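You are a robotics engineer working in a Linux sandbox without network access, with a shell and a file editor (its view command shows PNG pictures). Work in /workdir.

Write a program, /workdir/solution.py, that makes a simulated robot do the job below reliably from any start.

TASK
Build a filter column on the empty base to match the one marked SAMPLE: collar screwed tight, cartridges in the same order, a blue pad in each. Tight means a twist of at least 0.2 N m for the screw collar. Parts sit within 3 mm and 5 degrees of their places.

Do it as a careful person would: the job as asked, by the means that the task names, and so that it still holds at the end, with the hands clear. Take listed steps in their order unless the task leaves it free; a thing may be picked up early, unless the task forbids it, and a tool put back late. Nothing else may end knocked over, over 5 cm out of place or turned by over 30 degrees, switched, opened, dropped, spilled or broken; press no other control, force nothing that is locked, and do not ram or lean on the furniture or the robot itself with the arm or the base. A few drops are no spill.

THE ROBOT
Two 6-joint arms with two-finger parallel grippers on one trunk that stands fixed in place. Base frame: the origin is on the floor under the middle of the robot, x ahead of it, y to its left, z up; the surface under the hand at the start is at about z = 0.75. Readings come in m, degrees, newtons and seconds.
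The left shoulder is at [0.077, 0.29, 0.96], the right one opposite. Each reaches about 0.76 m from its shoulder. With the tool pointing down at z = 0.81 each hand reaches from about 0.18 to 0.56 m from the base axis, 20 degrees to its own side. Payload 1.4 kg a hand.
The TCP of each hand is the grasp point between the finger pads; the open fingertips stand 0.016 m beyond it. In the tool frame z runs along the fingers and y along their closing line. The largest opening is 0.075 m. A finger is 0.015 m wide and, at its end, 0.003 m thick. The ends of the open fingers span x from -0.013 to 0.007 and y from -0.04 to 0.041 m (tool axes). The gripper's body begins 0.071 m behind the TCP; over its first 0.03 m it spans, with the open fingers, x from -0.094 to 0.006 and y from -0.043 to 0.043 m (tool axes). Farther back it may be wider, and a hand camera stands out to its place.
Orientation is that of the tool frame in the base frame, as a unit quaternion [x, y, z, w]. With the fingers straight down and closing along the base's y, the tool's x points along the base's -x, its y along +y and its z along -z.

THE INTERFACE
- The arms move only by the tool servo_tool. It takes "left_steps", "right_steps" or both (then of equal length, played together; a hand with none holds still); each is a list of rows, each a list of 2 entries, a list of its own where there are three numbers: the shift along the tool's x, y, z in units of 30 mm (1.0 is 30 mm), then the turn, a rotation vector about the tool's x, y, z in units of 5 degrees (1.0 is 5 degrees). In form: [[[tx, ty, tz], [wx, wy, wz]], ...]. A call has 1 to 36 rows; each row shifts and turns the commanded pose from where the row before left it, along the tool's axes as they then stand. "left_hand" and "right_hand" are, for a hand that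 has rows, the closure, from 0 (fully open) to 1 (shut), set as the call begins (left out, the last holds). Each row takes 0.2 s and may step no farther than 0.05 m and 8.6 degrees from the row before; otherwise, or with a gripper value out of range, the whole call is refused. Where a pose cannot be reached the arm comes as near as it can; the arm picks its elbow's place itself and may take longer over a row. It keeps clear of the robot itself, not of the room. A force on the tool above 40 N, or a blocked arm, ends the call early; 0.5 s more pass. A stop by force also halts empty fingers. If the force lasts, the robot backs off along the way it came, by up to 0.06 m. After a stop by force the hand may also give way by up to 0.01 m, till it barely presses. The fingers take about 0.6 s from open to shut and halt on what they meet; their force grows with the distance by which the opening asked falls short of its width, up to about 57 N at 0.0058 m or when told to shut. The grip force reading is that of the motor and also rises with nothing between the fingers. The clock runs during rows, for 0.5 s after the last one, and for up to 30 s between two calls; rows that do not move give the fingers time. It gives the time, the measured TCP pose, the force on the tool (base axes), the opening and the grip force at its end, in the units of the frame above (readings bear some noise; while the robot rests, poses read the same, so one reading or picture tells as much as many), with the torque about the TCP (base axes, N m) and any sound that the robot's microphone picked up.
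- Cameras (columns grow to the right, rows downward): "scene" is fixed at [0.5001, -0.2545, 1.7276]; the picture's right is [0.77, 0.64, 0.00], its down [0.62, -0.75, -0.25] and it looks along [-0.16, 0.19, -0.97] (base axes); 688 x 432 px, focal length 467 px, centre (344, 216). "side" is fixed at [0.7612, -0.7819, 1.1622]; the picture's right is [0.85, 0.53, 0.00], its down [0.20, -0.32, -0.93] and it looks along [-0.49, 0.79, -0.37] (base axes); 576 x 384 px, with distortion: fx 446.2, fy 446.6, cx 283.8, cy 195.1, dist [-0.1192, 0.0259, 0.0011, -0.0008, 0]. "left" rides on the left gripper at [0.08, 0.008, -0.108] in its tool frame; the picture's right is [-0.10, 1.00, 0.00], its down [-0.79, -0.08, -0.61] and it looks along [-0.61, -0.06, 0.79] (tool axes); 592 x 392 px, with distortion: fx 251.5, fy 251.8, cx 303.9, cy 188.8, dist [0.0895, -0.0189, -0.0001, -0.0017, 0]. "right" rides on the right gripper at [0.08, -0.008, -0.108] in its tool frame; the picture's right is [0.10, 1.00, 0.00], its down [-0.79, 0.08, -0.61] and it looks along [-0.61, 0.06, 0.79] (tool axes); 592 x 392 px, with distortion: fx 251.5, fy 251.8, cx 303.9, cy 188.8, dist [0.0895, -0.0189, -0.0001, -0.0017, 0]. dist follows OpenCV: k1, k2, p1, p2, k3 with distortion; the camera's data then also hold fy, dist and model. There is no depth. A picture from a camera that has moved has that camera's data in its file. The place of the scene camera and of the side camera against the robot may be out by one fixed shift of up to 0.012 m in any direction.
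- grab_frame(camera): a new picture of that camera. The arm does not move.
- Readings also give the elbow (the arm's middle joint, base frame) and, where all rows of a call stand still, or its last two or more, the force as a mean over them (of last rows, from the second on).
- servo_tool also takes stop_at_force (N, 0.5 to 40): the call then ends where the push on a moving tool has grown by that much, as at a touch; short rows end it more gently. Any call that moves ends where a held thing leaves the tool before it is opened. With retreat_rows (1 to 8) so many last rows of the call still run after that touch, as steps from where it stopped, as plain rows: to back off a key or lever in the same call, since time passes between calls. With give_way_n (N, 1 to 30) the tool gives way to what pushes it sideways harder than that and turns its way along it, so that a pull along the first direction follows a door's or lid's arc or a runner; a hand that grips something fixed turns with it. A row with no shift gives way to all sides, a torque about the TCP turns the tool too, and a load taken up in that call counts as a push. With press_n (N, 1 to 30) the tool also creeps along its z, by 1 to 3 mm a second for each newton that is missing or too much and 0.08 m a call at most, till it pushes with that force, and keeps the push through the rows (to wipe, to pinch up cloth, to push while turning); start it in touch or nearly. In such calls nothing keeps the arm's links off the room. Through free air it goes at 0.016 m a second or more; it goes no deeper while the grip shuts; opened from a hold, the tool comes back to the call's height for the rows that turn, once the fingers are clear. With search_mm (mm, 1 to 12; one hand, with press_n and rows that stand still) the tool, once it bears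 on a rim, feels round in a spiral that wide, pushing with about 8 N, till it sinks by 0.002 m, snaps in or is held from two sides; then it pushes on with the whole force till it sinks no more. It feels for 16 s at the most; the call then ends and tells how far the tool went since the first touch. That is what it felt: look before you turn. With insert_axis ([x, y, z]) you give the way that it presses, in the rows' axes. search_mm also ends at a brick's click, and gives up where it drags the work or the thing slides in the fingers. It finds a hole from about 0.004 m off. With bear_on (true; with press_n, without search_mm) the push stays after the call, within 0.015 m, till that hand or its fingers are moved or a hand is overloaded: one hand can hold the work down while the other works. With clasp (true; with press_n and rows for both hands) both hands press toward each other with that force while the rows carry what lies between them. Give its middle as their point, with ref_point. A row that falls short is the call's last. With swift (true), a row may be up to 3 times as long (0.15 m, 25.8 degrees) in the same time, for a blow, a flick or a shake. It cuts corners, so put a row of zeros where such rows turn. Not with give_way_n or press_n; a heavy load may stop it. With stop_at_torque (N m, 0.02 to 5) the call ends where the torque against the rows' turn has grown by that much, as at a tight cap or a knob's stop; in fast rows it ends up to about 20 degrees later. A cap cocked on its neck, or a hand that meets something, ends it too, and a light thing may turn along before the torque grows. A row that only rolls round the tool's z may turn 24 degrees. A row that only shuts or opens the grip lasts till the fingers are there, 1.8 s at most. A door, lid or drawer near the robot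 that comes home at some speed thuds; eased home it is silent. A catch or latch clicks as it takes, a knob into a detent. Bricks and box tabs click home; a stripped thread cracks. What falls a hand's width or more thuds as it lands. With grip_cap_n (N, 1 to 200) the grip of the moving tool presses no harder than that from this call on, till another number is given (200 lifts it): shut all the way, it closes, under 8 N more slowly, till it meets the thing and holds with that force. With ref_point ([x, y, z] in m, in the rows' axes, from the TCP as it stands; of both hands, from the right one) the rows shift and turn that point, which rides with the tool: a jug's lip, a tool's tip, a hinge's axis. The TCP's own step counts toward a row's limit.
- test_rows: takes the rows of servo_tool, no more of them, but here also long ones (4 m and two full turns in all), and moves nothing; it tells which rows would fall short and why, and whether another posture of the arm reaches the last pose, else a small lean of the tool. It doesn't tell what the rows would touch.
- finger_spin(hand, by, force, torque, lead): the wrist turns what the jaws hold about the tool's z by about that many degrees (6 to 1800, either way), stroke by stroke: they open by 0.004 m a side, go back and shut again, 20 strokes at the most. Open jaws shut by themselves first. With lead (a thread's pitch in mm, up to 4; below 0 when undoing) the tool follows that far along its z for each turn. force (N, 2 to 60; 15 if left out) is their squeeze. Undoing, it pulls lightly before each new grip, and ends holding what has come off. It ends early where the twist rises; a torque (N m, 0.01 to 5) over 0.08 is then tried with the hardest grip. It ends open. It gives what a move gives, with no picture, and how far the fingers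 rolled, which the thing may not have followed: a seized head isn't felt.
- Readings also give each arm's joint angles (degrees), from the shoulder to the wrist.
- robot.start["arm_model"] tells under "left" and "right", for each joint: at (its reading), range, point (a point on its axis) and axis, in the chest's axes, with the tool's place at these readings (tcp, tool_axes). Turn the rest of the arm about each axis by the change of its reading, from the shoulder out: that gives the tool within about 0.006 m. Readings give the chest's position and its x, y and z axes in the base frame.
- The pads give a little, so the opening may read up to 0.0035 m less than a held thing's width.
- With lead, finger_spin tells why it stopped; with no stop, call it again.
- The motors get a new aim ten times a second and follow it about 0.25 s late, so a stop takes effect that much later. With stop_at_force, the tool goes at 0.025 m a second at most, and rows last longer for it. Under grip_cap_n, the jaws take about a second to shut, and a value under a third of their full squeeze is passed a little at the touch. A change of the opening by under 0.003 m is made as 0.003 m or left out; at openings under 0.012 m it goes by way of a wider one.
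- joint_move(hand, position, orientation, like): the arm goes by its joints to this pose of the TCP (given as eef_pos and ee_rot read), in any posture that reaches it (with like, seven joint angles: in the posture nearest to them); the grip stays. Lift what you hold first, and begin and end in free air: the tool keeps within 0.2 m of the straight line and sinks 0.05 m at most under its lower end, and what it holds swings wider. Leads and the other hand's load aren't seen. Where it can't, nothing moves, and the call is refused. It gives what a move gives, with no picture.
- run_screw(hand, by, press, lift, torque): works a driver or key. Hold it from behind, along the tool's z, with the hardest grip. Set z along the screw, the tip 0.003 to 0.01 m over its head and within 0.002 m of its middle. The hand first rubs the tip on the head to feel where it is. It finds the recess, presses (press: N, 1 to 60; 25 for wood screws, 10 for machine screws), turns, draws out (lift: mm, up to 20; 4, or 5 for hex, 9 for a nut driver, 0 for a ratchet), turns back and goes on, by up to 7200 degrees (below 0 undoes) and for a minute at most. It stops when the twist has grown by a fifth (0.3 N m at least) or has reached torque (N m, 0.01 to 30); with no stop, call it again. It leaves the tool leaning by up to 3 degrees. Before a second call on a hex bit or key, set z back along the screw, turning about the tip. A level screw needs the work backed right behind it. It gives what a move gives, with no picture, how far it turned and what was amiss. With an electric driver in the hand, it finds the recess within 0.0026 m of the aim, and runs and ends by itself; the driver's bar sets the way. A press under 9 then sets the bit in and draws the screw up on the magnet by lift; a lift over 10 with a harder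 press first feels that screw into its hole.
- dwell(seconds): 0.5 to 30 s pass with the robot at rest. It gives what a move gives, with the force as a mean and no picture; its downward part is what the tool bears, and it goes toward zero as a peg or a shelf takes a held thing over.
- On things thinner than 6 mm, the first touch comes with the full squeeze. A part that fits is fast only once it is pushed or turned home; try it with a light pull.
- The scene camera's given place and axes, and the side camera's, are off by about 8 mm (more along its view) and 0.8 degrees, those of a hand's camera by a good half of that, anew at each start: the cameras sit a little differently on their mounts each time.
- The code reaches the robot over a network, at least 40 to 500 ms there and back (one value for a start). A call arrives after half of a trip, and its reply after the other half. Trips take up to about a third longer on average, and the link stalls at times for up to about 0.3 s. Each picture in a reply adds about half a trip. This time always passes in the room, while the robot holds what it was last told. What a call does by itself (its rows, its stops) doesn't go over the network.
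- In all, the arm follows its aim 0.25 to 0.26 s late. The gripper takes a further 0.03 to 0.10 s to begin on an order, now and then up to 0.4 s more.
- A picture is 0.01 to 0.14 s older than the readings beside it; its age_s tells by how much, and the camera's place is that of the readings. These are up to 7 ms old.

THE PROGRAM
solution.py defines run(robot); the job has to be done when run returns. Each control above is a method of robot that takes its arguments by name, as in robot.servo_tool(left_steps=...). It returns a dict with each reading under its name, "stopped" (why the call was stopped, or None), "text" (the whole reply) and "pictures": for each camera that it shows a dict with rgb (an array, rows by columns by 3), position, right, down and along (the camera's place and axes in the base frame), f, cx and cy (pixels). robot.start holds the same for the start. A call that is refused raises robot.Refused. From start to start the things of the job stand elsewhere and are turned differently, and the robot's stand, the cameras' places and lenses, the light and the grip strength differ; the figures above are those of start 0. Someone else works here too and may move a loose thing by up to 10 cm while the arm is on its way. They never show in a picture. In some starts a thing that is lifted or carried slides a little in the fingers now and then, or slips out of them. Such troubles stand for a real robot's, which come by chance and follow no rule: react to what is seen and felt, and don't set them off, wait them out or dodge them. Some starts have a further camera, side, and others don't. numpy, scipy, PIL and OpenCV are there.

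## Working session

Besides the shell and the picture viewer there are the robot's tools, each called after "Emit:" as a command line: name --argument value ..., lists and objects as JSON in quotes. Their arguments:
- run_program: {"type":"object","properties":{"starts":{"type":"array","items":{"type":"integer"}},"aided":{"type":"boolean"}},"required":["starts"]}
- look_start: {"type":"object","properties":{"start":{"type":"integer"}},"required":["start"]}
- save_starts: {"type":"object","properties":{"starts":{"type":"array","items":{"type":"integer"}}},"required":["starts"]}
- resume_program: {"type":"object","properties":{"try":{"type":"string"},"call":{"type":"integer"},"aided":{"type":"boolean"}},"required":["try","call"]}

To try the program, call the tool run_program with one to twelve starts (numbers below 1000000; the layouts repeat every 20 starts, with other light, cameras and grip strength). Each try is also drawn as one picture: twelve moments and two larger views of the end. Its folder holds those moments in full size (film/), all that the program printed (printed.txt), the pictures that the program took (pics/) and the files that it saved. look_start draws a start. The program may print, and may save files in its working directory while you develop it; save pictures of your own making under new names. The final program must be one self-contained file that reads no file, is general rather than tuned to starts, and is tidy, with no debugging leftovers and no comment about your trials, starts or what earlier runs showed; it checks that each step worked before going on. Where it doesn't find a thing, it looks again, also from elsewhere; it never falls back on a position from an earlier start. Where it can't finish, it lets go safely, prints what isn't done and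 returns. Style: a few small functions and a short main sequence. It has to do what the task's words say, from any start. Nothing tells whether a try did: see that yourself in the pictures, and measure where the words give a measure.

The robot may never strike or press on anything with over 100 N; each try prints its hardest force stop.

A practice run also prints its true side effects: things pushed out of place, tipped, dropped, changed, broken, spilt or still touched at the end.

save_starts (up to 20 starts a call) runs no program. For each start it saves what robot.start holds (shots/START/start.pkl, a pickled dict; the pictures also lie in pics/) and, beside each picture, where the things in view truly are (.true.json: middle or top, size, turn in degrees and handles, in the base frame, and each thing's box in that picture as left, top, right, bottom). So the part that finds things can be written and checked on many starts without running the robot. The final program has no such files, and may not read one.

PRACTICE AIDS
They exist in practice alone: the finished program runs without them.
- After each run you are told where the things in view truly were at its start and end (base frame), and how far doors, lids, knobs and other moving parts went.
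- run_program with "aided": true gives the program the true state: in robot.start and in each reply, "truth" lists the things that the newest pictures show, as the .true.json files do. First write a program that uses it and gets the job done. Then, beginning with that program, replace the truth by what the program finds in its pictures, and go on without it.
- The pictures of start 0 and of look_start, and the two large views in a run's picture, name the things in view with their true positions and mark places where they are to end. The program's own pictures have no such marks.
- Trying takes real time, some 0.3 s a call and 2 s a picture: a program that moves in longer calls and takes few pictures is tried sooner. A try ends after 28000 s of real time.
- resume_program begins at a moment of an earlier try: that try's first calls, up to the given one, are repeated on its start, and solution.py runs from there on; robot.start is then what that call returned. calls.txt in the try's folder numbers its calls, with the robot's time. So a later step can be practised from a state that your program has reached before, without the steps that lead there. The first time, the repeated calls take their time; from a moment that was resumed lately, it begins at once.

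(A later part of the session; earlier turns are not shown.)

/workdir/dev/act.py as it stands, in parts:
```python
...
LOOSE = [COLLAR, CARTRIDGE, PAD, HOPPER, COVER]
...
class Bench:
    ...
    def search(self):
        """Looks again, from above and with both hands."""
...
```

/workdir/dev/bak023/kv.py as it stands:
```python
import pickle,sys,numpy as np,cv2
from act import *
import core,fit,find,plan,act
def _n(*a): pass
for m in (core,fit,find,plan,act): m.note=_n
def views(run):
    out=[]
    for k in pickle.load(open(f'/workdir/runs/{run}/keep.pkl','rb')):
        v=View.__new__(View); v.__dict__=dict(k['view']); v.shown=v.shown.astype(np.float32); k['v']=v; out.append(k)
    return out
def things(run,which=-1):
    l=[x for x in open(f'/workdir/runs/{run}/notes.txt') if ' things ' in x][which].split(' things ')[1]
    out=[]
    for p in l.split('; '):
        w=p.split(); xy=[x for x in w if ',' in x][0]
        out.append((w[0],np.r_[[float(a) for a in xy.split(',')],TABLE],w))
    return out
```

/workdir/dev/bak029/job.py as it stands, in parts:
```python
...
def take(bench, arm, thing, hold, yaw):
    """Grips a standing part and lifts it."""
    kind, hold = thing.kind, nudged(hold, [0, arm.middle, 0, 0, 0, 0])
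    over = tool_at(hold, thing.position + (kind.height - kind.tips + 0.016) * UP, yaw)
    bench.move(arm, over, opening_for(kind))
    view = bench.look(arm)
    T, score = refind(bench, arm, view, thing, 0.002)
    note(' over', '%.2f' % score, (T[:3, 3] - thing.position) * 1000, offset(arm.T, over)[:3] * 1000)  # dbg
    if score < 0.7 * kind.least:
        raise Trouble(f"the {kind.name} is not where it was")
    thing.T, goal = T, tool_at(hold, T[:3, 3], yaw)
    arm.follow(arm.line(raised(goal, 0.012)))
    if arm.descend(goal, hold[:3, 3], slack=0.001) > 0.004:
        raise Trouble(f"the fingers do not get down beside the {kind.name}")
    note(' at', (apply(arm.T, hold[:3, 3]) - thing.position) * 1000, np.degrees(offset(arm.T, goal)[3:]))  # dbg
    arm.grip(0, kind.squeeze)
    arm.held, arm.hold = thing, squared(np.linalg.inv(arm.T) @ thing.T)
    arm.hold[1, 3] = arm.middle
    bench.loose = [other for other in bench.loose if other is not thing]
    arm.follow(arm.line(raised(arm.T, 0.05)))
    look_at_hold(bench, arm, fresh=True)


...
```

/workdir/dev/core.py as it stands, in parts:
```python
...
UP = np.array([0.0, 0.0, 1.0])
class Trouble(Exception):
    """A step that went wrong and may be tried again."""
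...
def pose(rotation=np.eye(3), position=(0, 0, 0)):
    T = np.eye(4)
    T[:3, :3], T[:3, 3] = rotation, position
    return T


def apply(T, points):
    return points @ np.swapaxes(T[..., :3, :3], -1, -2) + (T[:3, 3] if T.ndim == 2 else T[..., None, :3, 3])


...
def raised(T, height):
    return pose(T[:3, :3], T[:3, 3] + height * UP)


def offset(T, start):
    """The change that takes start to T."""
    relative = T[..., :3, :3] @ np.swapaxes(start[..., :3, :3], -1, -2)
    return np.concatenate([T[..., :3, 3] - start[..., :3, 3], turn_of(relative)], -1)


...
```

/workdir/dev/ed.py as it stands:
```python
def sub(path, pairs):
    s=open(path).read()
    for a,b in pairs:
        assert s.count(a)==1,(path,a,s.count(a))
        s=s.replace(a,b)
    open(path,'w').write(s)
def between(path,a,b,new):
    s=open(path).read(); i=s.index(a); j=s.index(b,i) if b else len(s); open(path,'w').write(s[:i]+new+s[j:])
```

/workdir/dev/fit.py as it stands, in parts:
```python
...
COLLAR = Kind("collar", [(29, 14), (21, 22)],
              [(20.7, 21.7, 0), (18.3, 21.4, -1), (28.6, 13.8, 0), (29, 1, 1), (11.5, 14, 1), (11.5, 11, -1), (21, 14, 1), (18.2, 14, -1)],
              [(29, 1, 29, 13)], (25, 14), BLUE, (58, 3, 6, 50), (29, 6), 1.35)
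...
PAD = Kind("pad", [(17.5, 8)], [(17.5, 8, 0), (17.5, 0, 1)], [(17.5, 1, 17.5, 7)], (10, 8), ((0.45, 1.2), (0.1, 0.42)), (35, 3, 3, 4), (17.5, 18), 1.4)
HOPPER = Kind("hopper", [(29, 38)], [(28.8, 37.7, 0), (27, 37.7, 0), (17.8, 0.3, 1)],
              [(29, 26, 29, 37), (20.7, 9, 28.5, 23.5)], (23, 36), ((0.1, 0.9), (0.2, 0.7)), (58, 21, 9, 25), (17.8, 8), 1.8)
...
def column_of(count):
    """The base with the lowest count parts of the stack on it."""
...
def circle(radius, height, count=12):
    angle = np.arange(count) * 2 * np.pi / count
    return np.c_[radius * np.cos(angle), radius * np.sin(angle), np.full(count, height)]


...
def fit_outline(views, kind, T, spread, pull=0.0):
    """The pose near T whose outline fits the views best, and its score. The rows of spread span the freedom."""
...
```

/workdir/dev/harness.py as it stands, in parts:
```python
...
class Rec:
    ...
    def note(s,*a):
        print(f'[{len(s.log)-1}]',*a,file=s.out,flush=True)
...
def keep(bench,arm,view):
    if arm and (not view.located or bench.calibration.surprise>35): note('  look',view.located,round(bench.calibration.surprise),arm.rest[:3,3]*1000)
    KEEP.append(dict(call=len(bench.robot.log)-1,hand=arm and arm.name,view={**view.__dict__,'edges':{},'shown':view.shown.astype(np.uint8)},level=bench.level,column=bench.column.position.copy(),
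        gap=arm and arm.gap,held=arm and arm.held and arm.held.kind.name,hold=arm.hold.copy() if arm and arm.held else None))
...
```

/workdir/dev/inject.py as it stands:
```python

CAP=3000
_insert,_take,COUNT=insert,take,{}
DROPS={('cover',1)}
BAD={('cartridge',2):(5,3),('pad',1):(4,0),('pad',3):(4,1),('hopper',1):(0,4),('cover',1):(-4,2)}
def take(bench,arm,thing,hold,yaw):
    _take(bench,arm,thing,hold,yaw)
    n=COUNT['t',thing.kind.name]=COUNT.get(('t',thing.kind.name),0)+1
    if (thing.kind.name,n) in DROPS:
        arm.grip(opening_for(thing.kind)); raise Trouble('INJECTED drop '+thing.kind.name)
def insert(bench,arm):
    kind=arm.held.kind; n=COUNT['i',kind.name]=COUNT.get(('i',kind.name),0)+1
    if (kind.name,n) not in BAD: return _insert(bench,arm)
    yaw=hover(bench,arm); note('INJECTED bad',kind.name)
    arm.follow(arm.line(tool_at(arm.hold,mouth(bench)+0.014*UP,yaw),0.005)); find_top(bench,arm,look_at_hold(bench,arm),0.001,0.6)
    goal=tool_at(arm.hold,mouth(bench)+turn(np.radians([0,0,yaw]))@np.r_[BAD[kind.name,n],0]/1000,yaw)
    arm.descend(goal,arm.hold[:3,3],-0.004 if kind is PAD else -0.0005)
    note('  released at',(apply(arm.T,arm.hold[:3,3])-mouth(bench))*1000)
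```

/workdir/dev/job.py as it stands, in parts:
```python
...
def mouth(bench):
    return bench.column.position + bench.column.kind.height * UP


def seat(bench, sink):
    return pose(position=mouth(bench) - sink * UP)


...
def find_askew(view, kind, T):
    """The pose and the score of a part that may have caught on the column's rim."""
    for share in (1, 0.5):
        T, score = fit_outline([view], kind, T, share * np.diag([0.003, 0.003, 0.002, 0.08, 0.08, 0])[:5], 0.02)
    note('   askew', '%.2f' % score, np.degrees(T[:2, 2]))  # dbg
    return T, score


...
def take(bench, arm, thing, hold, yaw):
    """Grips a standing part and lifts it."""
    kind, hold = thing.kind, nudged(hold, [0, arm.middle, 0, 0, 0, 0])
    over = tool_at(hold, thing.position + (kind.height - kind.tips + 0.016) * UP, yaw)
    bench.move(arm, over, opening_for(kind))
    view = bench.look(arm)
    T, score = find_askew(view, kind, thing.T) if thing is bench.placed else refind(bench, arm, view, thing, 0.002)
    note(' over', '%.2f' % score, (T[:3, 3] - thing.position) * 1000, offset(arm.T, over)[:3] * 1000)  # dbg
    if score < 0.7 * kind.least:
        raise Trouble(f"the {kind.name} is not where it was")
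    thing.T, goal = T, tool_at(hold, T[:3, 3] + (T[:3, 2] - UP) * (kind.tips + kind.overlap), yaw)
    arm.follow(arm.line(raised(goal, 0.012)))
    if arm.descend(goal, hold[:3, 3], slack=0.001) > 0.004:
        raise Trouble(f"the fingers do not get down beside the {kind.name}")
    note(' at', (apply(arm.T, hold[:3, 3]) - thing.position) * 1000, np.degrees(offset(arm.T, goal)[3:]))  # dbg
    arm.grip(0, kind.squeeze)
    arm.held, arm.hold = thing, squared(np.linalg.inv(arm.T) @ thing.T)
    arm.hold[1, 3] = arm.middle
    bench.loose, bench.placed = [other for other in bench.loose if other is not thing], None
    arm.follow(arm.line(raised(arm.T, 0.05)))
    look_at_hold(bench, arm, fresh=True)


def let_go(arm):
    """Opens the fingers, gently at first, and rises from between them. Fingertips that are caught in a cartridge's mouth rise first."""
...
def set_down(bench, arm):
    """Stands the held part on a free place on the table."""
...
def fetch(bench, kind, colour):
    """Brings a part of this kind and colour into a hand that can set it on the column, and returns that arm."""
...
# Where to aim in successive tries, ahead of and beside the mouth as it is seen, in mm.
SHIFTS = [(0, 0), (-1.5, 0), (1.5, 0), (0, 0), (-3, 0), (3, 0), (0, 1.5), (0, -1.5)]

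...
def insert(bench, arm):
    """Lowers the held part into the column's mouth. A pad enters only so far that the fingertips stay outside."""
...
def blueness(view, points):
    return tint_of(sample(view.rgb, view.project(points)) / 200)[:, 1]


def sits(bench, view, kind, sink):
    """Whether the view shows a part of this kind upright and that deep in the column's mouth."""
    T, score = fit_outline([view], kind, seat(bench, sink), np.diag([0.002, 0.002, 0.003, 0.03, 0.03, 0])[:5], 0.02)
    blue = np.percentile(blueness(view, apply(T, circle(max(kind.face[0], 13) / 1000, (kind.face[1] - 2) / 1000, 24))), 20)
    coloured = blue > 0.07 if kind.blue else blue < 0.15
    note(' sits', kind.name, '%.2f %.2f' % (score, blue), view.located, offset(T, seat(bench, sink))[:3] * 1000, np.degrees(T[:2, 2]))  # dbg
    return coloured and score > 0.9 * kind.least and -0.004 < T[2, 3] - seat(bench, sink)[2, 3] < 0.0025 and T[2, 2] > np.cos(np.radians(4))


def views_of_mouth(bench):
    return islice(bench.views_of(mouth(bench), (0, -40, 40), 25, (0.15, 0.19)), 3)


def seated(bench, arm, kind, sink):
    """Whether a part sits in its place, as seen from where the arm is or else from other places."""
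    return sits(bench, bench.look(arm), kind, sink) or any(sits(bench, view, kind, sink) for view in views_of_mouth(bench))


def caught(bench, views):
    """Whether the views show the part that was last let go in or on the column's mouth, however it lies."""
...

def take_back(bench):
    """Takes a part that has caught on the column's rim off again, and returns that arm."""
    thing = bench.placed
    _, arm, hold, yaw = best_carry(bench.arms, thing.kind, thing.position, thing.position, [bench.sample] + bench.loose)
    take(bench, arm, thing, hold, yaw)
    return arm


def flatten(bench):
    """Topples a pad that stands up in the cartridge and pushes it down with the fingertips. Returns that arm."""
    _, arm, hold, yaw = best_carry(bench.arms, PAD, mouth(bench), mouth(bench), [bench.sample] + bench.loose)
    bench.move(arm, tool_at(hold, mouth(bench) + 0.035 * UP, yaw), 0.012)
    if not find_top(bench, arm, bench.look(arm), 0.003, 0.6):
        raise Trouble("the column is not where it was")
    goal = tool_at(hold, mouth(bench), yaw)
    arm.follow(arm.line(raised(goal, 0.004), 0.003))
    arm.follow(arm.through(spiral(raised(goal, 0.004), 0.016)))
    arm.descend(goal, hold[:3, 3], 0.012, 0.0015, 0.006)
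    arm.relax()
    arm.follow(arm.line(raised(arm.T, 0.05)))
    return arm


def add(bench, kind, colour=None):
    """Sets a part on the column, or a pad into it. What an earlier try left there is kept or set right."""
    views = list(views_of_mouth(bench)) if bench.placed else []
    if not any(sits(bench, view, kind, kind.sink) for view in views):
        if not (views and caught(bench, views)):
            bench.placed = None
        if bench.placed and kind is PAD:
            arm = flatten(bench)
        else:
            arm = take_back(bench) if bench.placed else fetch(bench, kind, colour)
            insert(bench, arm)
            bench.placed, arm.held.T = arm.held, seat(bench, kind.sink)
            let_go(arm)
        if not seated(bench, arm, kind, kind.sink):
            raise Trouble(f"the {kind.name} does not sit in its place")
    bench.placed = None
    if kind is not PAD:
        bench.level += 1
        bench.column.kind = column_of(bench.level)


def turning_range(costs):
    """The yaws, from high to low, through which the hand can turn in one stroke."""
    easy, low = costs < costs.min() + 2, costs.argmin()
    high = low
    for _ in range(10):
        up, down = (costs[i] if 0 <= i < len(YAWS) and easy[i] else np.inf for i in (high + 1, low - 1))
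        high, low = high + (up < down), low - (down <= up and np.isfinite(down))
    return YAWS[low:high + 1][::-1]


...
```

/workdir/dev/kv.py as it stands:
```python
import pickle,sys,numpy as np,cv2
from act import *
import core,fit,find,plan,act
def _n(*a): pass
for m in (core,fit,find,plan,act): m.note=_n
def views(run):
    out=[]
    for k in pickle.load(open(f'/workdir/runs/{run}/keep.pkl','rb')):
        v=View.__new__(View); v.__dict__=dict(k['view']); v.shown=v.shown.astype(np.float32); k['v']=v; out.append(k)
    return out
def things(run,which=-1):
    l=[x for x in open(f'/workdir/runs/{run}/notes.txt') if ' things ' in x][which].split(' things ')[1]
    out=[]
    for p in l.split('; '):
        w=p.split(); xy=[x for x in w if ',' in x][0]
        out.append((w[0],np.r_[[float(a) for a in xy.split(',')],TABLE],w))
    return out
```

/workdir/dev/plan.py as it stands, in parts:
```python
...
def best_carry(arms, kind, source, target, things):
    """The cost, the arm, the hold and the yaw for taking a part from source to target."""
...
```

Emit:
run_program --starts '[139,65,72]'

```text
start 139: the program ran to its end; ended at 1627 s after 905 calls; force stops 0; side effects: none; picture: runs/031_start139/film.png
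truly, at the start (base frame, m): column base middle [0.513, -0.119, 0.778], turned -92.0 degrees; quartz cartridge middle [0.417, -0.385, 0.772], turned 173.0 degrees; strainer pad middle [0.343, 0.09, 0.754], turned -93.0 degrees; carbon cartridge middle [0.503, -0.409, 0.772], turned 20.0 degrees; strainer pad middle [0.438, 0.073, 0.754], turned 75.0 degrees; porcelain cartridge middle [0.467, -0.274, 0.772], turned 149.0 degrees; strainer pad middle [0.579, 0.063, 0.754], turned 132.0 degrees; granite cartridge middle [0.355, -0.216, 0.772], turned 171.0 degrees; strainer pad middle [0.38, 0.192, 0.754], turned 17.0 degrees; filling hopper middle [0.447, -0.012, 0.769], turned 157.0 degrees; dust cover middle [0.349, -0.121, 0.762], turned -4.0 degrees; screw collar middle [0.342, -0.018, 0.761], turned -117.0 degrees; sample column middle [0.489, 0.174, 0.88], turned -84.0 degrees; porcelain sand sachet middle [0.625, -0.39, 0.758]; small bag middle [0.7, -0.267, 0.753], turned -94.0 degrees
truly, at the end (base frame, m): column base middle [0.513, -0.119, 0.778], turned -92.0 degrees; quartz cartridge middle [0.513, -0.119, 0.832], turned -158.0 degrees; strainer pad middle [0.514, -0.119, 0.84], turned -125.0 degrees; carbon cartridge middle [0.513, -0.119, 0.868], turned 54.0 degrees; strainer pad middle [0.513, -0.118, 0.876], turned 77.0 degrees; porcelain cartridge middle [0.512, -0.119, 0.904], turned 168.0 degrees; strainer pad middle [0.511, -0.12, 0.948], turned 147.0 degrees; granite cartridge middle [0.512, -0.119, 0.94], turned 169.0 degrees; strainer pad middle [0.513, -0.118, 0.912], turned 8.0 degrees; filling hopper middle [0.395, -0.019, 0.774], turned 135.0 degrees; dust cover middle [0.349, -0.121, 0.762], turned -4.0 degrees; screw collar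 middle [0.513, -0.119, 0.807], turned 39.0 degrees; sample column middle [0.489, 0.174, 0.88], turned -84.0 degrees; porcelain sand sachet middle [0.625, -0.39, 0.758]
truly, parts that move: lamp button slides from 0 (shut) to 3 (open) mm: -0 at the start, -0 to -0 on the way, -0 at the end; lamp head turns from 0 (shut) to 45 (open) degrees: -0 at the start, -0 to -0 on the way, -0 at the end
Mishap: the pad is not where it was.
Mishap: the hopper does not sit in its place.
Mishap: the hopper does not go in.
Stopped, because no hopper was found within reach. Not done: the hopper, the cover.

start 65: the program ran to its end; ended at 2212 s after 1138 calls; force stops 0; side effects: none; picture: runs/031_start65/film.png
truly, at the start (base frame, m): column base middle [0.484, -0.029, 0.778], turned 66.0 degrees; quartz cartridge middle [0.417, -0.22, 0.772], turned -121.0 degrees; strainer pad middle [0.449, 0.127, 0.754], turned 142.0 degrees; carbon cartridge middle [0.396, -0.15, 0.772], turned 175.0 degrees; strainer pad middle [0.366, 0.13, 0.754], turned 121.0 degrees; porcelain cartridge middle [0.479, -0.326, 0.772], turned 33.0 degrees; strainer pad middle [0.57, 0.104, 0.754], turned -117.0 degrees; granite cartridge middle [0.507, -0.182, 0.772], turned -142.0 degrees; strainer pad middle [0.435, 0.266, 0.754], turned -38.0 degrees; filling hopper middle [0.36, -0.029, 0.769], turned 89.0 degrees; dust cover middle [0.587, -0.224, 0.762], turned 107.0 degrees; screw collar middle [0.366, 0.047, 0.761], turned -86.0 degrees; sample column middle [0.545, 0.205, 0.88], turned -90.0 degrees
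truly, at the end (base frame, m): column base middle [0.483, -0.03, 0.778], turned 64.0 degrees; quartz cartridge middle [0.483, -0.031, 0.832], turned -50.0 degrees; strainer pad middle [0.483, -0.031, 0.912], turned 122.0 degrees; carbon cartridge middle [0.483, -0.031, 0.868], turned -171.0 degrees; strainer pad middle [0.483, -0.03, 0.84], turned 103.0 degrees; porcelain cartridge middle [0.482, -0.03, 0.904], turned 63.0 degrees; strainer pad middle [0.481, -0.031, 0.948], turned -99.0 degrees; granite cartridge middle [0.482, -0.03, 0.94], turned -121.0 degrees; strainer pad middle [0.483, -0.031, 0.876], turned -93.0 degrees; filling hopper middle [0.482, -0.03, 0.973], turned 66.0 degrees; dust cover middle [0.48, -0.029, 1.0], turned 124.0 degrees; screw collar middle [0.483, -0.03, 0.807], turned 66.0 degrees; sample column middle [0.545, 0.205, 0.88], turned -90.0 degrees
truly, parts that move: lamp button slides from 0 (shut) to 3 (open) mm: -0 at the start, -0 to -0 on the way, -0 at the end; lamp head turns from 0 (shut) to 45 (open) degrees: -0 at the start, -0 to -0 on the way, -0 at the end
Mishap: the pad is not where it was.
Mishap: the column cannot be made out.
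Mishap: the column cannot be made out.
Mishap: the hopper does not sit in its place.
Mishap: the hopper does not go in.
Mishap: INJECTED drop cover.
The column is built.

start 72: the program ran to its end; ended at 1334 s after 737 calls; force stops 0; side effects: none; picture: runs/031_start72/film.png
truly, at the start (base frame, m): column base middle [0.589, -0.092, 0.778], turned -69.0 degrees; quartz cartridge middle [0.377, -0.324, 0.772], turned -178.0 degrees; strainer pad middle [0.495, 0.054, 0.754], turned 20.0 degrees; carbon cartridge middle [0.38, -0.221, 0.772], turned 102.0 degrees; strainer pad middle [0.362, 0.341, 0.754], turned -33.0 degrees; porcelain cartridge middle [0.524, -0.227, 0.772], turned 128.0 degrees; strainer pad middle [0.568, 0.129, 0.754], turned 63.0 degrees; granite cartridge middle [0.449, -0.16, 0.772], turned -116.0 degrees; strainer pad middle [0.374, 0.279, 0.754], turned -17.0 degrees; filling hopper middle [0.484, 0.138, 0.769], turned -104.0 degrees; dust cover middle [0.455, -0.061, 0.762], turned 5.0 degrees; screw collar middle [0.381, 0.052, 0.761], turned 69.0 degrees; sample column middle [0.488, 0.272, 0.88], turned -70.0 degrees
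truly, at the end (base frame, m): column base middle [0.589, -0.092, 0.778], turned -70.0 degrees; quartz cartridge middle [0.589, -0.092, 0.832], turned -158.0 degrees; strainer pad middle [0.589, -0.09, 0.876], turned 4.0 degrees; carbon cartridge middle [0.589, -0.091, 0.868], turned 121.0 degrees; strainer pad middle [0.59, -0.091, 0.84], turned -72.0 degrees; porcelain cartridge middle [0.59, -0.091, 0.904], turned 138.0 degrees; strainer pad middle [0.589, -0.091, 0.948], turned 23.0 degrees; granite cartridge middle [0.59, -0.09, 0.94], turned -115.0 degrees; strainer pad middle [0.59, -0.09, 0.912], turned -63.0 degrees; filling hopper middle [0.59, -0.09, 0.973], turned -133.0 degrees; dust cover middle [0.589, -0.089, 1.0], turned -3.0 degrees; screw collar middle [0.589, -0.092, 0.807], turned -139.0 degrees; sample column middle [0.488, 0.272, 0.88], turned -70.0 degrees
truly, parts that move: lamp button slides from 0 (shut) to 3 (open) mm: -0 at the start, -0 to -0 on the way, -0 at the end; lamp head turns from 0 (shut) to 45 (open) degrees: -0 at the start, -0 to -0 on the way, -0 at the end
Mishap: the right arm was stopped: stopped in row 11 (right hand): the held thing left the tool; the commanded pose is now the measured one.
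Mishap: INJECTED drop cover.
The column is built.
```

```bash
cd /workdir/runs; F='   d |band|refind'; echo 139; grep -A200 'INJECTED bad hopper' 031_start139/notes.txt | grep -vE "$F" | cut -c1-125 | sed -n '4,26p;48,70p'; echo 65;  grep -vE "$F" 031_start65/notes.txt | grep -B14 -A3 'cannot be made' | cut -c1-125; for s in 65 72; do grep -A30 'INJECTED bad cover' 031_start$s/notes.txt | grep -E 'released|sits'; done
```

```text
139
[565]   released at [-1.99  4.03  0.52]
[570]  sits hopper 2.19 0.36 True [1.55 1.1  0.77] [ 9.9  -1.13]
[572]  sits hopper 2.46 0.32 True [ 2.71 -0.03  0.35] [10.87 -1.68]
[576]  sits hopper 2.24 0.06 True [-2.66  0.76  7.63] [ 4.68 -1.13]
[580]  sits hopper 2.26 0.32 True [ 1.96 -0.63  1.  ] [10.21 -0.89]
[580] TROUBLE the hopper does not sit in its place
[615]  sits hopper 2.37 0.34 True [ 2.13 -0.26  0.69] [10.83 -1.1 ]
[615]  sits hopper 2.44 0.24 True [-1.32 -0.44  6.26] [ 6.54 -1.59]
[615]  sits hopper 2.39 0.33 True [ 1.69 -0.15  0.97] [10.9  -1.76]
[615]    askew 2.54 [13.06 -3.11]
[615]    askew 3.11 [ 9.7  -2.85]
[615]    askew 2.62 [13.16 -3.32]
[617]    askew 2.45 [12.2  -2.61]
[617]  over 2.45 [ 0.74  2.95 -2.89] [-0.88 -0.13 -4.67]
[624]  at [ 5.13 -0.55 -0.2 ] [-0.75  1.31  0.23]
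[627]   hold hopper 57.8 [23.73  1.28 29.47] 1.37 1.34 [0.12 0.04 0.54] -0.8 [2.31]
[629]   hold hopper 57.8 [23.27  1.31 29.16] 1.15 1.15 [ 0.    0.   -0.01] 0.0 
[629]   top cartridge 1.18 [-0.99 -0.12  0.  ]
[630]   line [-0.99 -2.12 -4.62]
[631]   hold hopper 57.8 [23.28  1.31 29.17] 1.24 1.24 [ 0.    0.   -0.01] 0.0 
[631]   top cartridge 1.08 [0.92 0.25 0.  ]
[651]  insert (0, 0) [ 4.59  1.71 -4.99] depth 7.5 [1.22 0.31] [-8.9, -3.2, -1.2]
[652]   line [-0.41 -0.26 -1.51]
[760]   top cartridge 0.94 [ 0.03 -0.03  0.  ]
[771]  insert (0, 1.5) [2.77 2.72 0.31] depth 7.5 [-1.76 -0.5 ] [-7.6, -3.4, 0.5]
[772]   line [-1.54  1.15 -1.27]
[773]   hold hopper 57.4 [19.48  1.31 27.16] 0.45 0.45 [ 0.    0.   -1.18] 0.0 
[773]   top cartridge 1.09 [-0.24  0.38  0.  ]
[787]  insert (0, -1.5) [ 4.31  0.65 -3.47] depth 7.5 [1.11 1.49] [-8.1, -3.4, -0.7]
[787] TROUBLE the hopper does not go in
[790]  set down [ 0.4  -0.01  0.75] 40
[792]   hold hopper 57.4 [20.19  1.31 28.1 ] 0.38 0.39 [-0.4  -0.   -0.87] -0.6 
[827] fetch hopper None [ 0.4  -0.01  0.75] right cost 1.0 yaw 40 pitch 35.0 False 1353.5
[832]  confirm hopper None True [0.54, 0.84] [ 1.02 -1.55  0.  ]
[832] fetch hopper None [0.71 0.18 0.75] left cost 4.5 yaw -40 pitch 55.0 False 1377.9
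[837]  confirm hopper None True [0.27, 0.53] [13.64 52.92  0.  ]
[837] fetch hopper None [ 0.4  -0.01  0.75] right cost 1.0 yaw 40 pitch 35.0 False 1400.6
[841]  confirm hopper None True [0.42, 0.52] [ -1.2  -10.33   0.  ]
[841] fetch hopper None [0.71 0.18 0.75] left cost 4.4 yaw -40 pitch 55.0 False 1417.0
[845]  confirm hopper None True [0.3, 0.5] [16.78 26.53  0.  ]
[862] fetch hopper None [ 0.4  -0.01  0.75] right cost 1.0 yaw 40 pitch 35.0 False 1477.3
[867]  confirm hopper None True [0.56, 0.75] [-9.94 -8.52  0.  ]
[867] fetch hopper None [0.71 0.18 0.75] left cost 4.5 yaw -40 pitch 55.0 False 1501.7
[871]   sync [-0.06  0.16 -0.5   0.25  0.05  0.04] None
[872]  confirm hopper None True [0.26, 0.47] [16.11 30.97  0.  ]
[889] fetch hopper None [ 0.4  -0.01  0.75] right cost 1.0 yaw 40 pitch 35.0 False 1563.3
65
[325] TROUBLE the pad is not where it was
[358] fetch pad None [0.36 0.3  0.75] left cost 1.8 yaw 0 pitch 30.0 False 653.9
[361]  confirm pad None True [2.3] [ 0.06 -0.08  0.  ]
[363]  over 2.43 [0.98 0.12 0.  ] [-3.87  0.32 -1.56]
[372]  at [-0.12 -1.06 -0.47] [-0.12  0.52  0.  ]
[375]   hold pad 30.0 [ 4.96  0.   19.33] 1.85 2.08 [-0.27  0.18  0.96] 1.6 [0.18]
[378]   hold pad 30.0 [ 4.73  0.18 18.36] 2.55 2.55 [-0.    0.   -0.16] -0.0 
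[378]   top cartridge 0.57 [ 0.57 -4.77  0.  ]
[382]   hold pad 30.0 [ 4.81  0.18 18.49] 2.81 2.81 [-0.   -0.   -0.23] -0.0 
[382]   top cartridge 0.55 [-0.16 -4.36  0.  ]
[386]   hold pad 30.0 [ 4.93  0.18 18.69] 2.81 2.81 [-0.    0.   -0.06] 0.0 
[386]   top cartridge 0.49 [ 1.14 -4.45  0.  ]
[390]   hold pad 30.0 [ 4.95  0.18 18.74] 2.76 2.76 [-0.    0.   -0.07] 0.0 
[390]   top cartridge 0.41 [-1.03 -1.29  0.  ]
[392] TROUBLE the column cannot be made out
[398]  set down [ 0.37 -0.19  0.75] -60
[401]   hold pad 30.0 [ 4.99  0.18 18.79] 2.49 2.49 [0.   0.   0.03] -0.0 
[438] fetch pad None [ 0.37 -0.19  0.75] right cost 0.5 yaw 20 pitch 25.0 False 857.3
[442]  confirm pad None True [2.38] [-0.65 -0.16  0.  ]
[444]  over 2.23 [0.05 0.2  0.  ] [-3.75 -1.28 -2.28]
[452]  at [-0.67 -0.72 -1.4 ] [-0.32  0.35  0.09]
[455]   hold pad 29.1 [ 3.8   0.87 19.12] 1.61 1.85 [ 0.15 -0.05  0.39] 2.0 [0.47]
[457]   hold pad 29.1 [ 3.5   0.82 18.82] 1.62 1.62 [-0.   -0.    0.09] -0.0 
[457]   top cartridge 0.61 [0.89 0.09 0.  ]
[461]   hold pad 29.1 [ 3.46  0.82 18.74] 1.64 1.64 [ 0.    0.   -0.12] 0.0 
[461]   top cartridge 0.63 [-4.62 -6.69  0.  ]
[465]   hold pad 29.1 [ 3.51  0.82 18.84] 1.71 1.71 [ 0.    0.   -0.04] -0.0 
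[465]   top cartridge 0.61 [1.14 0.09 0.  ]
[469]   hold pad 29.1 [ 3.53  0.82 18.88] 1.63 1.63 [0.   0.   0.02] -0.0 
[469]   top cartridge 0.63 [0.92 0.22 0.  ]
[471] TROUBLE the column cannot be made out
[473]  set down [0.37 0.08 0.75] 50
[476]   hold pad 29.1 [ 3.52  0.82 18.86] 1.82 1.82 [-0.    0.   -0.07] -0.0 
[520] fetch pad None [0.37 0.08 0.75] right cost 0.5 yaw 50 pitch 25.0 False 1081.4
[1123]   released at [-6.    1.55  0.12]
[1128]  sits cover 1.47 -0.01 True [0.03 1.62 0.08] [ 2.98 -3.2 ]
[1130]  sits cover 1.24 -0.01 True [1.16 0.54 0.91] [ 1.02 -3.02]
[718]   released at [-5.04  2.03  0.61]
[723]  sits cover 1.69 -0.02 True [-2.36  1.25  2.54] [ 1.39 -3.42]
[725]  sits cover 1.60 -0.08 True [-1.61  1.09  2.64] [-1.86 -2.83]
[729]  sits cover 1.37 -0.08 False [ 2.28 -0.49 -1.11] [ 1.84 -0.59]
```

```bash
cd /workdir/runs; grep -A22 'INJECTED bad cartridge' 031_start65/notes.txt | grep -E 'released|sits';  awk -F'[][]' '$2>=520 && $2<=600' 031_start65/notes.txt | grep -E 'top|insert|sits' | cut -c1-110; cd ../dev; python3 ov.py 031_start65 315,378,390,457,461,541 3 230,380,10,210
```

```text
[314]   released at [3.06 4.67 0.39]
[319]  sits cartridge 0.81 -0.02 True [0.79 0.   1.53] [-0.8 -1.9]
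[543]   top cartridge 0.70 [ 0.99 -0.13  0.  ]
[545]   top cartridge 0.74 [ 0.08 -0.33  0.  ]
[564]  insert (0, 0) [1.62 1.09 6.92] depth -1.4 [-0.24  0.91] [-2.0, -1.7, 1.0]
[566]   top cartridge 0.80 [0.15 0.17 0.  ]
[589]  insert (-1.5, 0) [-1.11  0.6   3.19] depth -1.5 [-4.65 -0.93] [-0.6, -0.5, 2.0]
[591]   top cartridge 1.15 [-0.65  0.02  0.  ]
[600]  insert (1.5, 0) [0.82 1.48 1.44] depth -1.6 [-5.7  -2.31] [-4.3, -3.7, 0.0]
```

View /tmp/a.png

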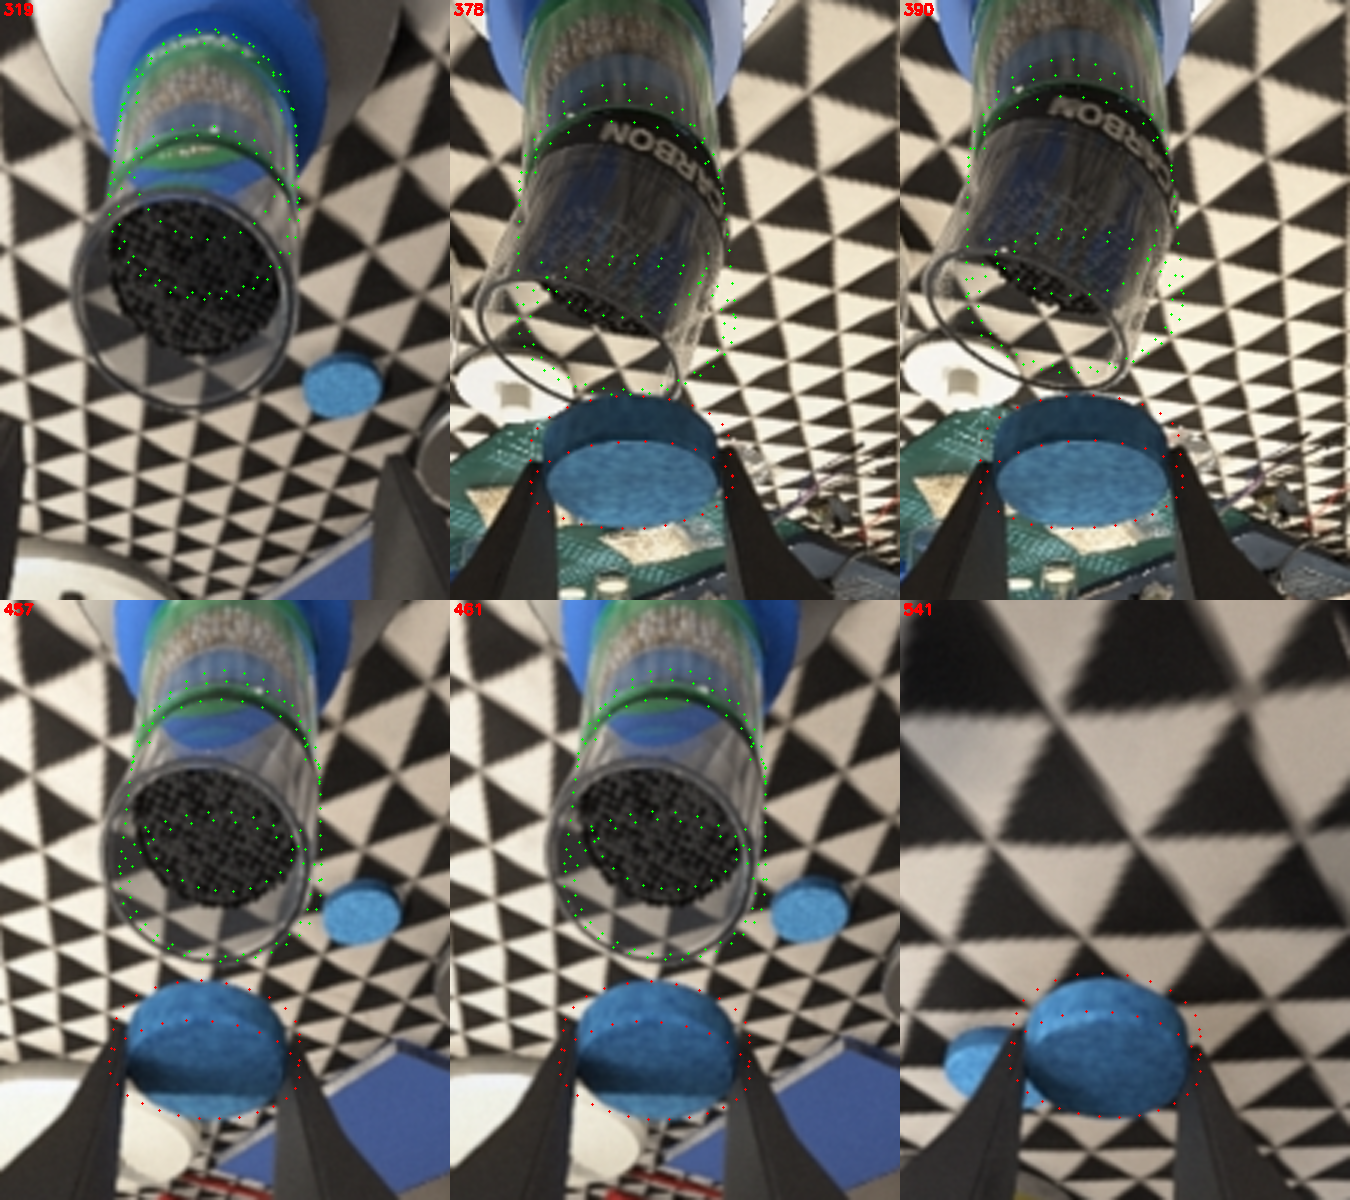

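```bash
cd /workdir/dev; cat > t_sits2.py <<'E'
from kv import *
import re,sys,glob,os,time
np.set_printoptions(precision=2,suppress=True,linewidth=200)
KS={k.name:k for k in LOOSE}
def wide(v,kind,T):
    for share in (1,.5): T,s=fit_outline([v],kind,T,share*np.diag([0.003,0.003,0.002,0.08,0.08,0])[:5],0.02)
    return T,s
R={}
for p in sorted(glob.glob('/workdir/runs/02[6-9]_start*')+glob.glob('/workdir/runs/031*')):
    run=os.path.basename(p)
    if not os.path.exists(p+'/keep.pkl'): continue
    K={k['call']:k for k in views(run)}; inj=None; done=set()
    for l in open(p+'/notes.txt'):
        if 'INJECTED bad' in l: inj=l.split()[-1]
        if ' insert ' in l: inj=None
        m=re.match(r'\[(\d+)\]\s+sits (\w+) (\S+)',l)
        if not m or int(m[1]) not in K or m[1] in done or m[2]=='pad': continue
        done.add(m[1]); k=K[int(m[1])]; lv=k['level']; v=k['v']; kind=KS[m[2]]
        sink=kind.height if kind is COLLAR and lv else kind.sink
        S=pose(position=k['column']+(column_of(lv).height-sink)*UP)
        T,s=fit_outline([v],kind,S,np.diag([0.002,0.002,0.003,0.03,0.03,0])[:5],0.02)
        W,w=wide(v,kind,raised(S,kind.sink/3))
        tilt=lambda T: np.degrees(np.arccos(T[2,2]))
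        row=np.array([s/kind.least,tilt(T),(T-S)[2,3]*1000,w/s,tilt(W),(W-S)[2,3]*1000])
        if inj==kind.name:
            if kind is not HOPPER: print(run,m[1],kind.name,row)
        else: R.setdefault(kind.name,[]).append(row)
for k in R:
    a=np.array(R[k]); print(k,len(a)); print(np.sort(a,0)[[0,1,len(a)//2,-2,-1]].T); print(a[np.argsort(-a[:,3])[:3]])
E
python3 t_sits2.py; python3 ov.py 031_start139 617,627,629,631,653,773 2.2 190,410,10,250
```

```text
029_start139 282 cartridge [ 1.41  2.78 -1.4   1.22 12.2   4.1 ]
029_start65 307 cartridge [ 1.26  0.75 -2.91  1.35 11.2   2.94]
029_start72 285 cartridge [2.12 0.27 0.32 1.   0.25 0.43]
031_start139 300 cartridge [ 0.92  1.03 -2.34  1.04  6.69  1.98]
031_start65 319 cartridge [ 1.02  2.07  1.53  1.37 11.88  4.63]
031_start65 1128 cover [ 1.55  4.38  0.08  1.26 12.12  3.23]
031_start65 1130 cover [1.31 3.19 0.91 1.12 6.59 1.99]
031_start72 343 cartridge [ 1.05  3.34 -1.49  1.22  6.62  5.73]
031_start72 723 cover [1.78 3.7  2.54 1.05 6.36 2.94]
031_start72 725 cover [1.69 3.39 2.64 1.01 3.96 2.74]
031_start72 729 cover [ 1.44  1.94 -1.11  1.02  2.64 -1.86]
collar 38
[[ 1.27  1.31  1.5   1.83  1.95]
 [ 0.22  0.27  1.41  1.72  1.87]
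 [-0.64 -0.51  0.41  1.1   1.17]
 [ 0.99  1.    1.    1.02  1.02]
 [ 0.25  0.27  1.74  2.16  2.62]
 [-0.64 -0.52  0.46  1.17  1.2 ]]
[[ 1.38  1.46  0.46  1.02  1.92  0.59]
 [ 1.27  0.39 -0.17  1.02  1.93 -0.52]
 [ 1.31  1.45 -0.51  1.01  2.62 -0.3 ]]
cartridge 63
[[ 0.99  1.08  1.64  2.29  2.33]
 [ 0.04  0.09  0.44  0.95  0.97]
 [-0.53 -0.51  0.48  1.62  1.76]
 [ 0.98  0.99  1.    1.    1.  ]
 [ 0.08  0.09  0.53  1.77  3.35]
 [-0.36 -0.32  0.81  1.76  1.8 ]]
[[1.17 0.79 0.36 1.   1.06 0.72]
 [1.69 0.16 0.7  1.   0.37 0.98]
 [1.1  0.97 1.44 1.   1.1  1.44]]
hopper 12
[[ 1.06  1.08  1.12  1.2   1.33]
 [ 0.33  0.62  1.39  1.86  2.19]
 [-1.33 -1.27 -0.43  0.18  1.07]
 [ 0.97  0.99  1.    1.    1.  ]
 [ 0.15  0.5   1.6   2.27  4.  ]
 [-1.37 -0.94 -0.07  0.38  1.17]]
[[ 1.09  1.31 -0.65  1.    1.47 -0.57]
 [ 1.08  1.31 -1.33  1.    1.41 -1.37]
 [ 1.06  1.39 -0.43  1.    1.66 -0.22]]
cover 11
[[ 1.56  1.7   1.89  2.18  2.33]
 [ 0.1   0.21  0.42  0.68  0.77]
 [-0.7  -0.63 -0.02  0.58  0.67]
 [ 1.    1.    1.    1.    1.  ]
 [ 0.21  0.28  0.48  0.87  0.9 ]
 [-1.03 -0.81  0.13  0.59  0.8 ]]
[[ 1.8   0.68 -0.63  1.    0.87 -0.66]
 [ 2.18  0.42  0.67  1.    0.48  0.8 ]
 [ 1.96  0.5  -0.57  1.    0.9  -0.53]]
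```

View /tmp/a.png

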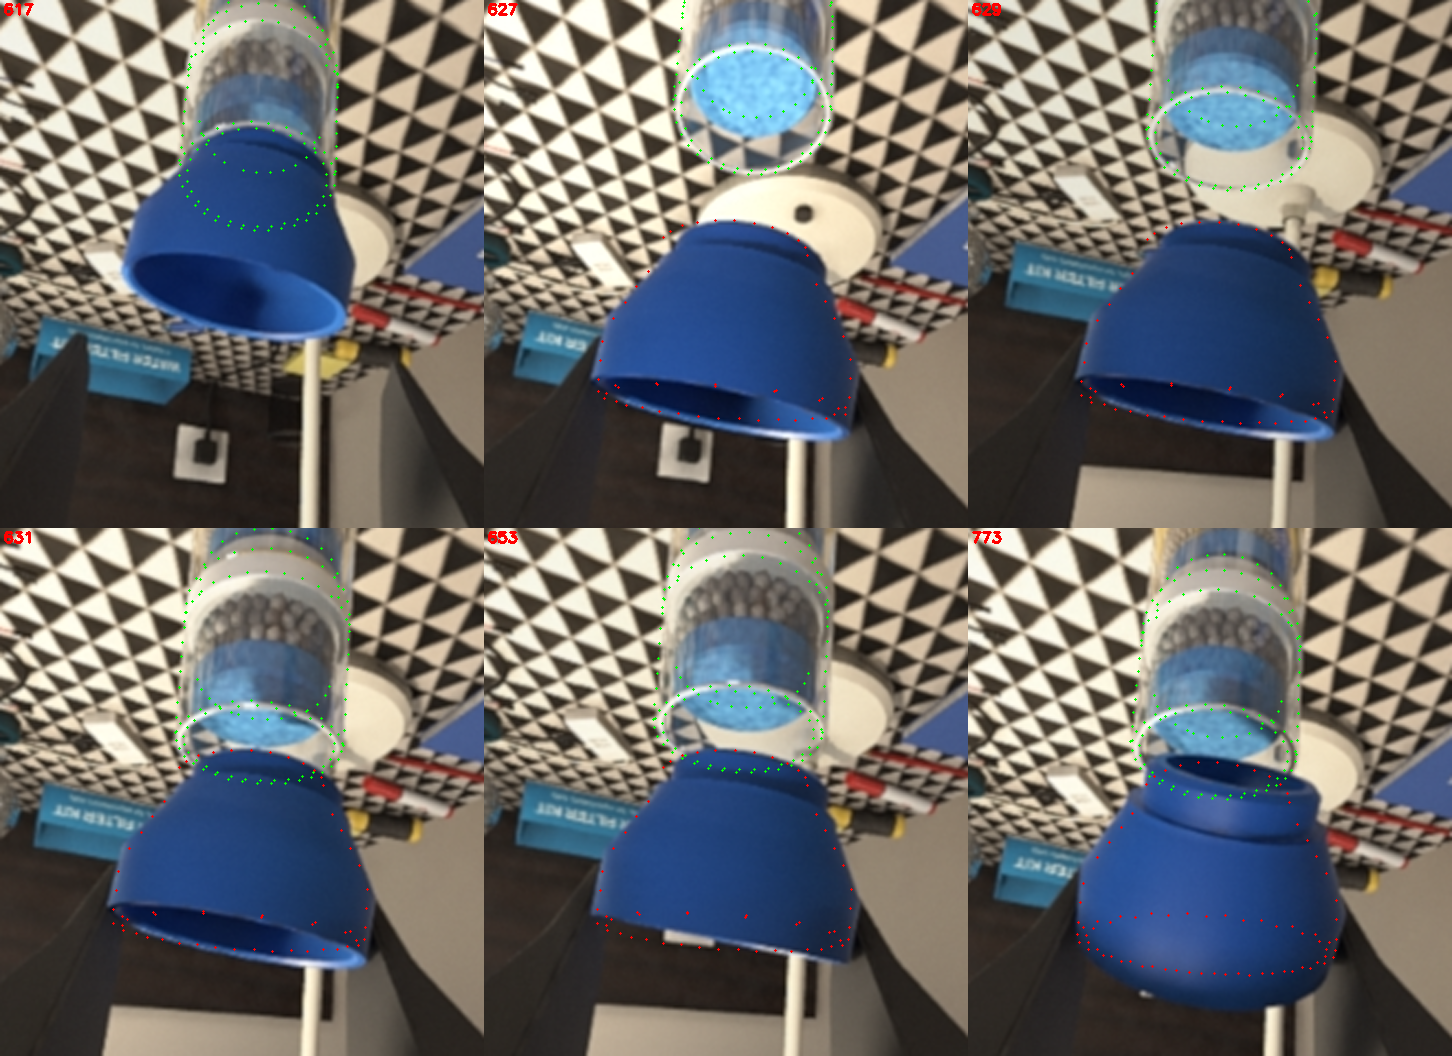

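```bash
cd /workdir/runs; python3 - <<'E'
import glob,re,collections,numpy as np
C=collections.Counter(); Z=collections.defaultdict(list); S=collections.Counter(); H=collections.defaultdict(list)
for p in sorted(glob.glob('02[67]_start*/notes.txt')):
    kind=None; first=False
    for l in open(p):
        m=re.search(r'hold (\w+) \S+ \[.*?\] (\S+) (\S+)',l)
        if m: kind=m[1]; H[kind].append(float(m[3]))
        m=re.search(r' insert \((.*?)\) \[(.*?)\] depth (\S+)',l)
        if m:
            C[kind,m[1]]+=1; v=np.array(m[2].split(),float); Z[kind].append(v[2]+float(m[3])); first=True
        m=re.search(r' sits (\w+) \S+ \S+ (\w+)',l)
        if m: S[m[1],m[2],first]+=1; first=False
print(C); print(S)
for k in Z: print(k,np.sort(Z[k]).round(1)[[0,len(Z[k])//2,-4,-3,-2,-1]], np.percentile(H[k],[0,5,50,100]))
E
```

```text
Counter({('cartridge', '0, 0'): 48, ('pad', '0, 0'): 47, ('collar', '0, 0'): 12, ('hopper', '0, 0'): 11, ('cover', '0, 0'): 11})
Counter({('cartridge', 'True', True): 48, ('pad', 'True', True): 47, ('collar', 'True', True): 12, ('collar', 'True', False): 12, ('hopper', 'True', True): 11, ('cover', 'True', True): 11})
collar [-1.   0.6  0.7  0.7  0.7  1.2] [1.25 1.32 1.6  1.82]
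cartridge [-0.2  0.6  1.2  1.3  1.6  1.8] [0.65 0.8  1.12 1.66]
pad [-6.2 -0.4  0.6  0.6  0.7  0.7] [1.35 1.5  1.95 2.87]
hopper [-0.9  0.6  0.7  0.7  0.7  1.8] [1.92  1.984 2.25  2.8  ]
cover [-0.4  0.4  0.5  0.5  0.6  0.6] [1.   1.   1.26 1.57]
```

```bash
cd /workdir/dev; cat > /tmp/e.py <<'E'
import sys; sys.path.insert(0,'/workdir/dev')
from ed import *
sub('job.py',[("SHIFTS = [(0, 0), (-1.5, 0), (1.5, 0), (0, 0), (-3, 0), (3, 0), (0, 1.5), (0, -1.5)]","SHIFTS = [(0, 0), (-1.5, 0), (1.5, 0)]")])
between('job.py','def sits(','def views_of_mouth','''def sits(bench, view, kind, sink):
    """Whether the view shows a part of this kind upright and that deep in the column's mouth."""
    place = seat(bench, sink)
    T, score = fit_outline([view], kind, place, np.diag([0.002, 0.002, 0.003, 0.03, 0.03, 0])[:5], 0.02)
    askew = kind is not PAD and find_askew(view, kind, raised(place, kind.sink / 3))[1] > 1.03 * score
    blue = np.percentile(blueness(view, apply(T, circle(max(kind.face[0], 13) / 1000, (kind.face[1] - 2) / 1000, 24))), 20)
    seen = view.located and score > 0.9 * kind.least and (blue > 0.07 if kind.blue else blue < 0.15)
    note(' sits', kind.name, '%.2f %.2f' % (score, blue), view.located, askew, offset(T, place)[:3] * 1000, np.degrees(T[:2, 2]))  # dbg
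    return seen and not askew and -0.004 < T[2, 3] - place[2, 3] < 0.0025 and T[2, 2] > np.cos(np.radians(4))


''')
between('job.py','def take_back(','def flatten(','''def take_back(bench):
    """Takes a part that has caught on the column's rim off again and stands it on the table."""
    thing = bench.placed
    _, arm, hold, yaw = best_carry(bench.arms, thing.kind, thing.position, thing.position, [bench.sample] + bench.loose)
    take(bench, arm, thing, hold, yaw)
    set_down(bench, arm)


''')
between('job.py','def add(','def turning_range(','''def add(bench, kind, colour=None):
    """Sets a part on the column, or a pad into it. What an earlier try left there is kept or set right."""
    views = list(views_of_mouth(bench)) if bench.placed else []
    if not any(sits(bench, view, kind, kind.sink) for view in views):
        stuck = views and caught(bench, views)
        if stuck and kind is PAD:
            arm = flatten(bench)
        else:
            if stuck:
                take_back(bench)
            bench.placed = None
            arm = fetch(bench, kind, colour)
            insert(bench, arm)
            bench.placed, arm.held.T = arm.held, seat(bench, kind.sink)
            let_go(arm)
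        if not seated(bench, arm, kind, kind.sink):
            raise Trouble(f"the {kind.name} does not sit in its place")
    bench.placed = None
    if kind is not PAD:
        bench.level += 1
        bench.column.kind = column_of(bench.level)


''')
sub('job.py',[("    bench.loose, bench.placed = [other for other in bench.loose if other is not thing], None\n","    bench.loose = [other for other in bench.loose if other is not thing]\n"),
("    note('   askew', '%.2f' % score, np.degrees(T[:2, 2]))  # dbg\n","")])
sub('inject.py',[("DROPS={('cover',1)}","DROPS=set()"),
("('pad',1):(4,0),('pad',3):(4,1),","('pad',1):(7,2),('pad',3):(-7,2),"),("-0.004 if kind is PAD","-0.008 if kind is PAD")])
E
python3 /tmp/e.py; ./mk.sh core.py fit.py find.py plan.py act.py harness.py job.py inject.py; python3 names.py ../solution.py
```

```text
undefined set() unused ['run']
```

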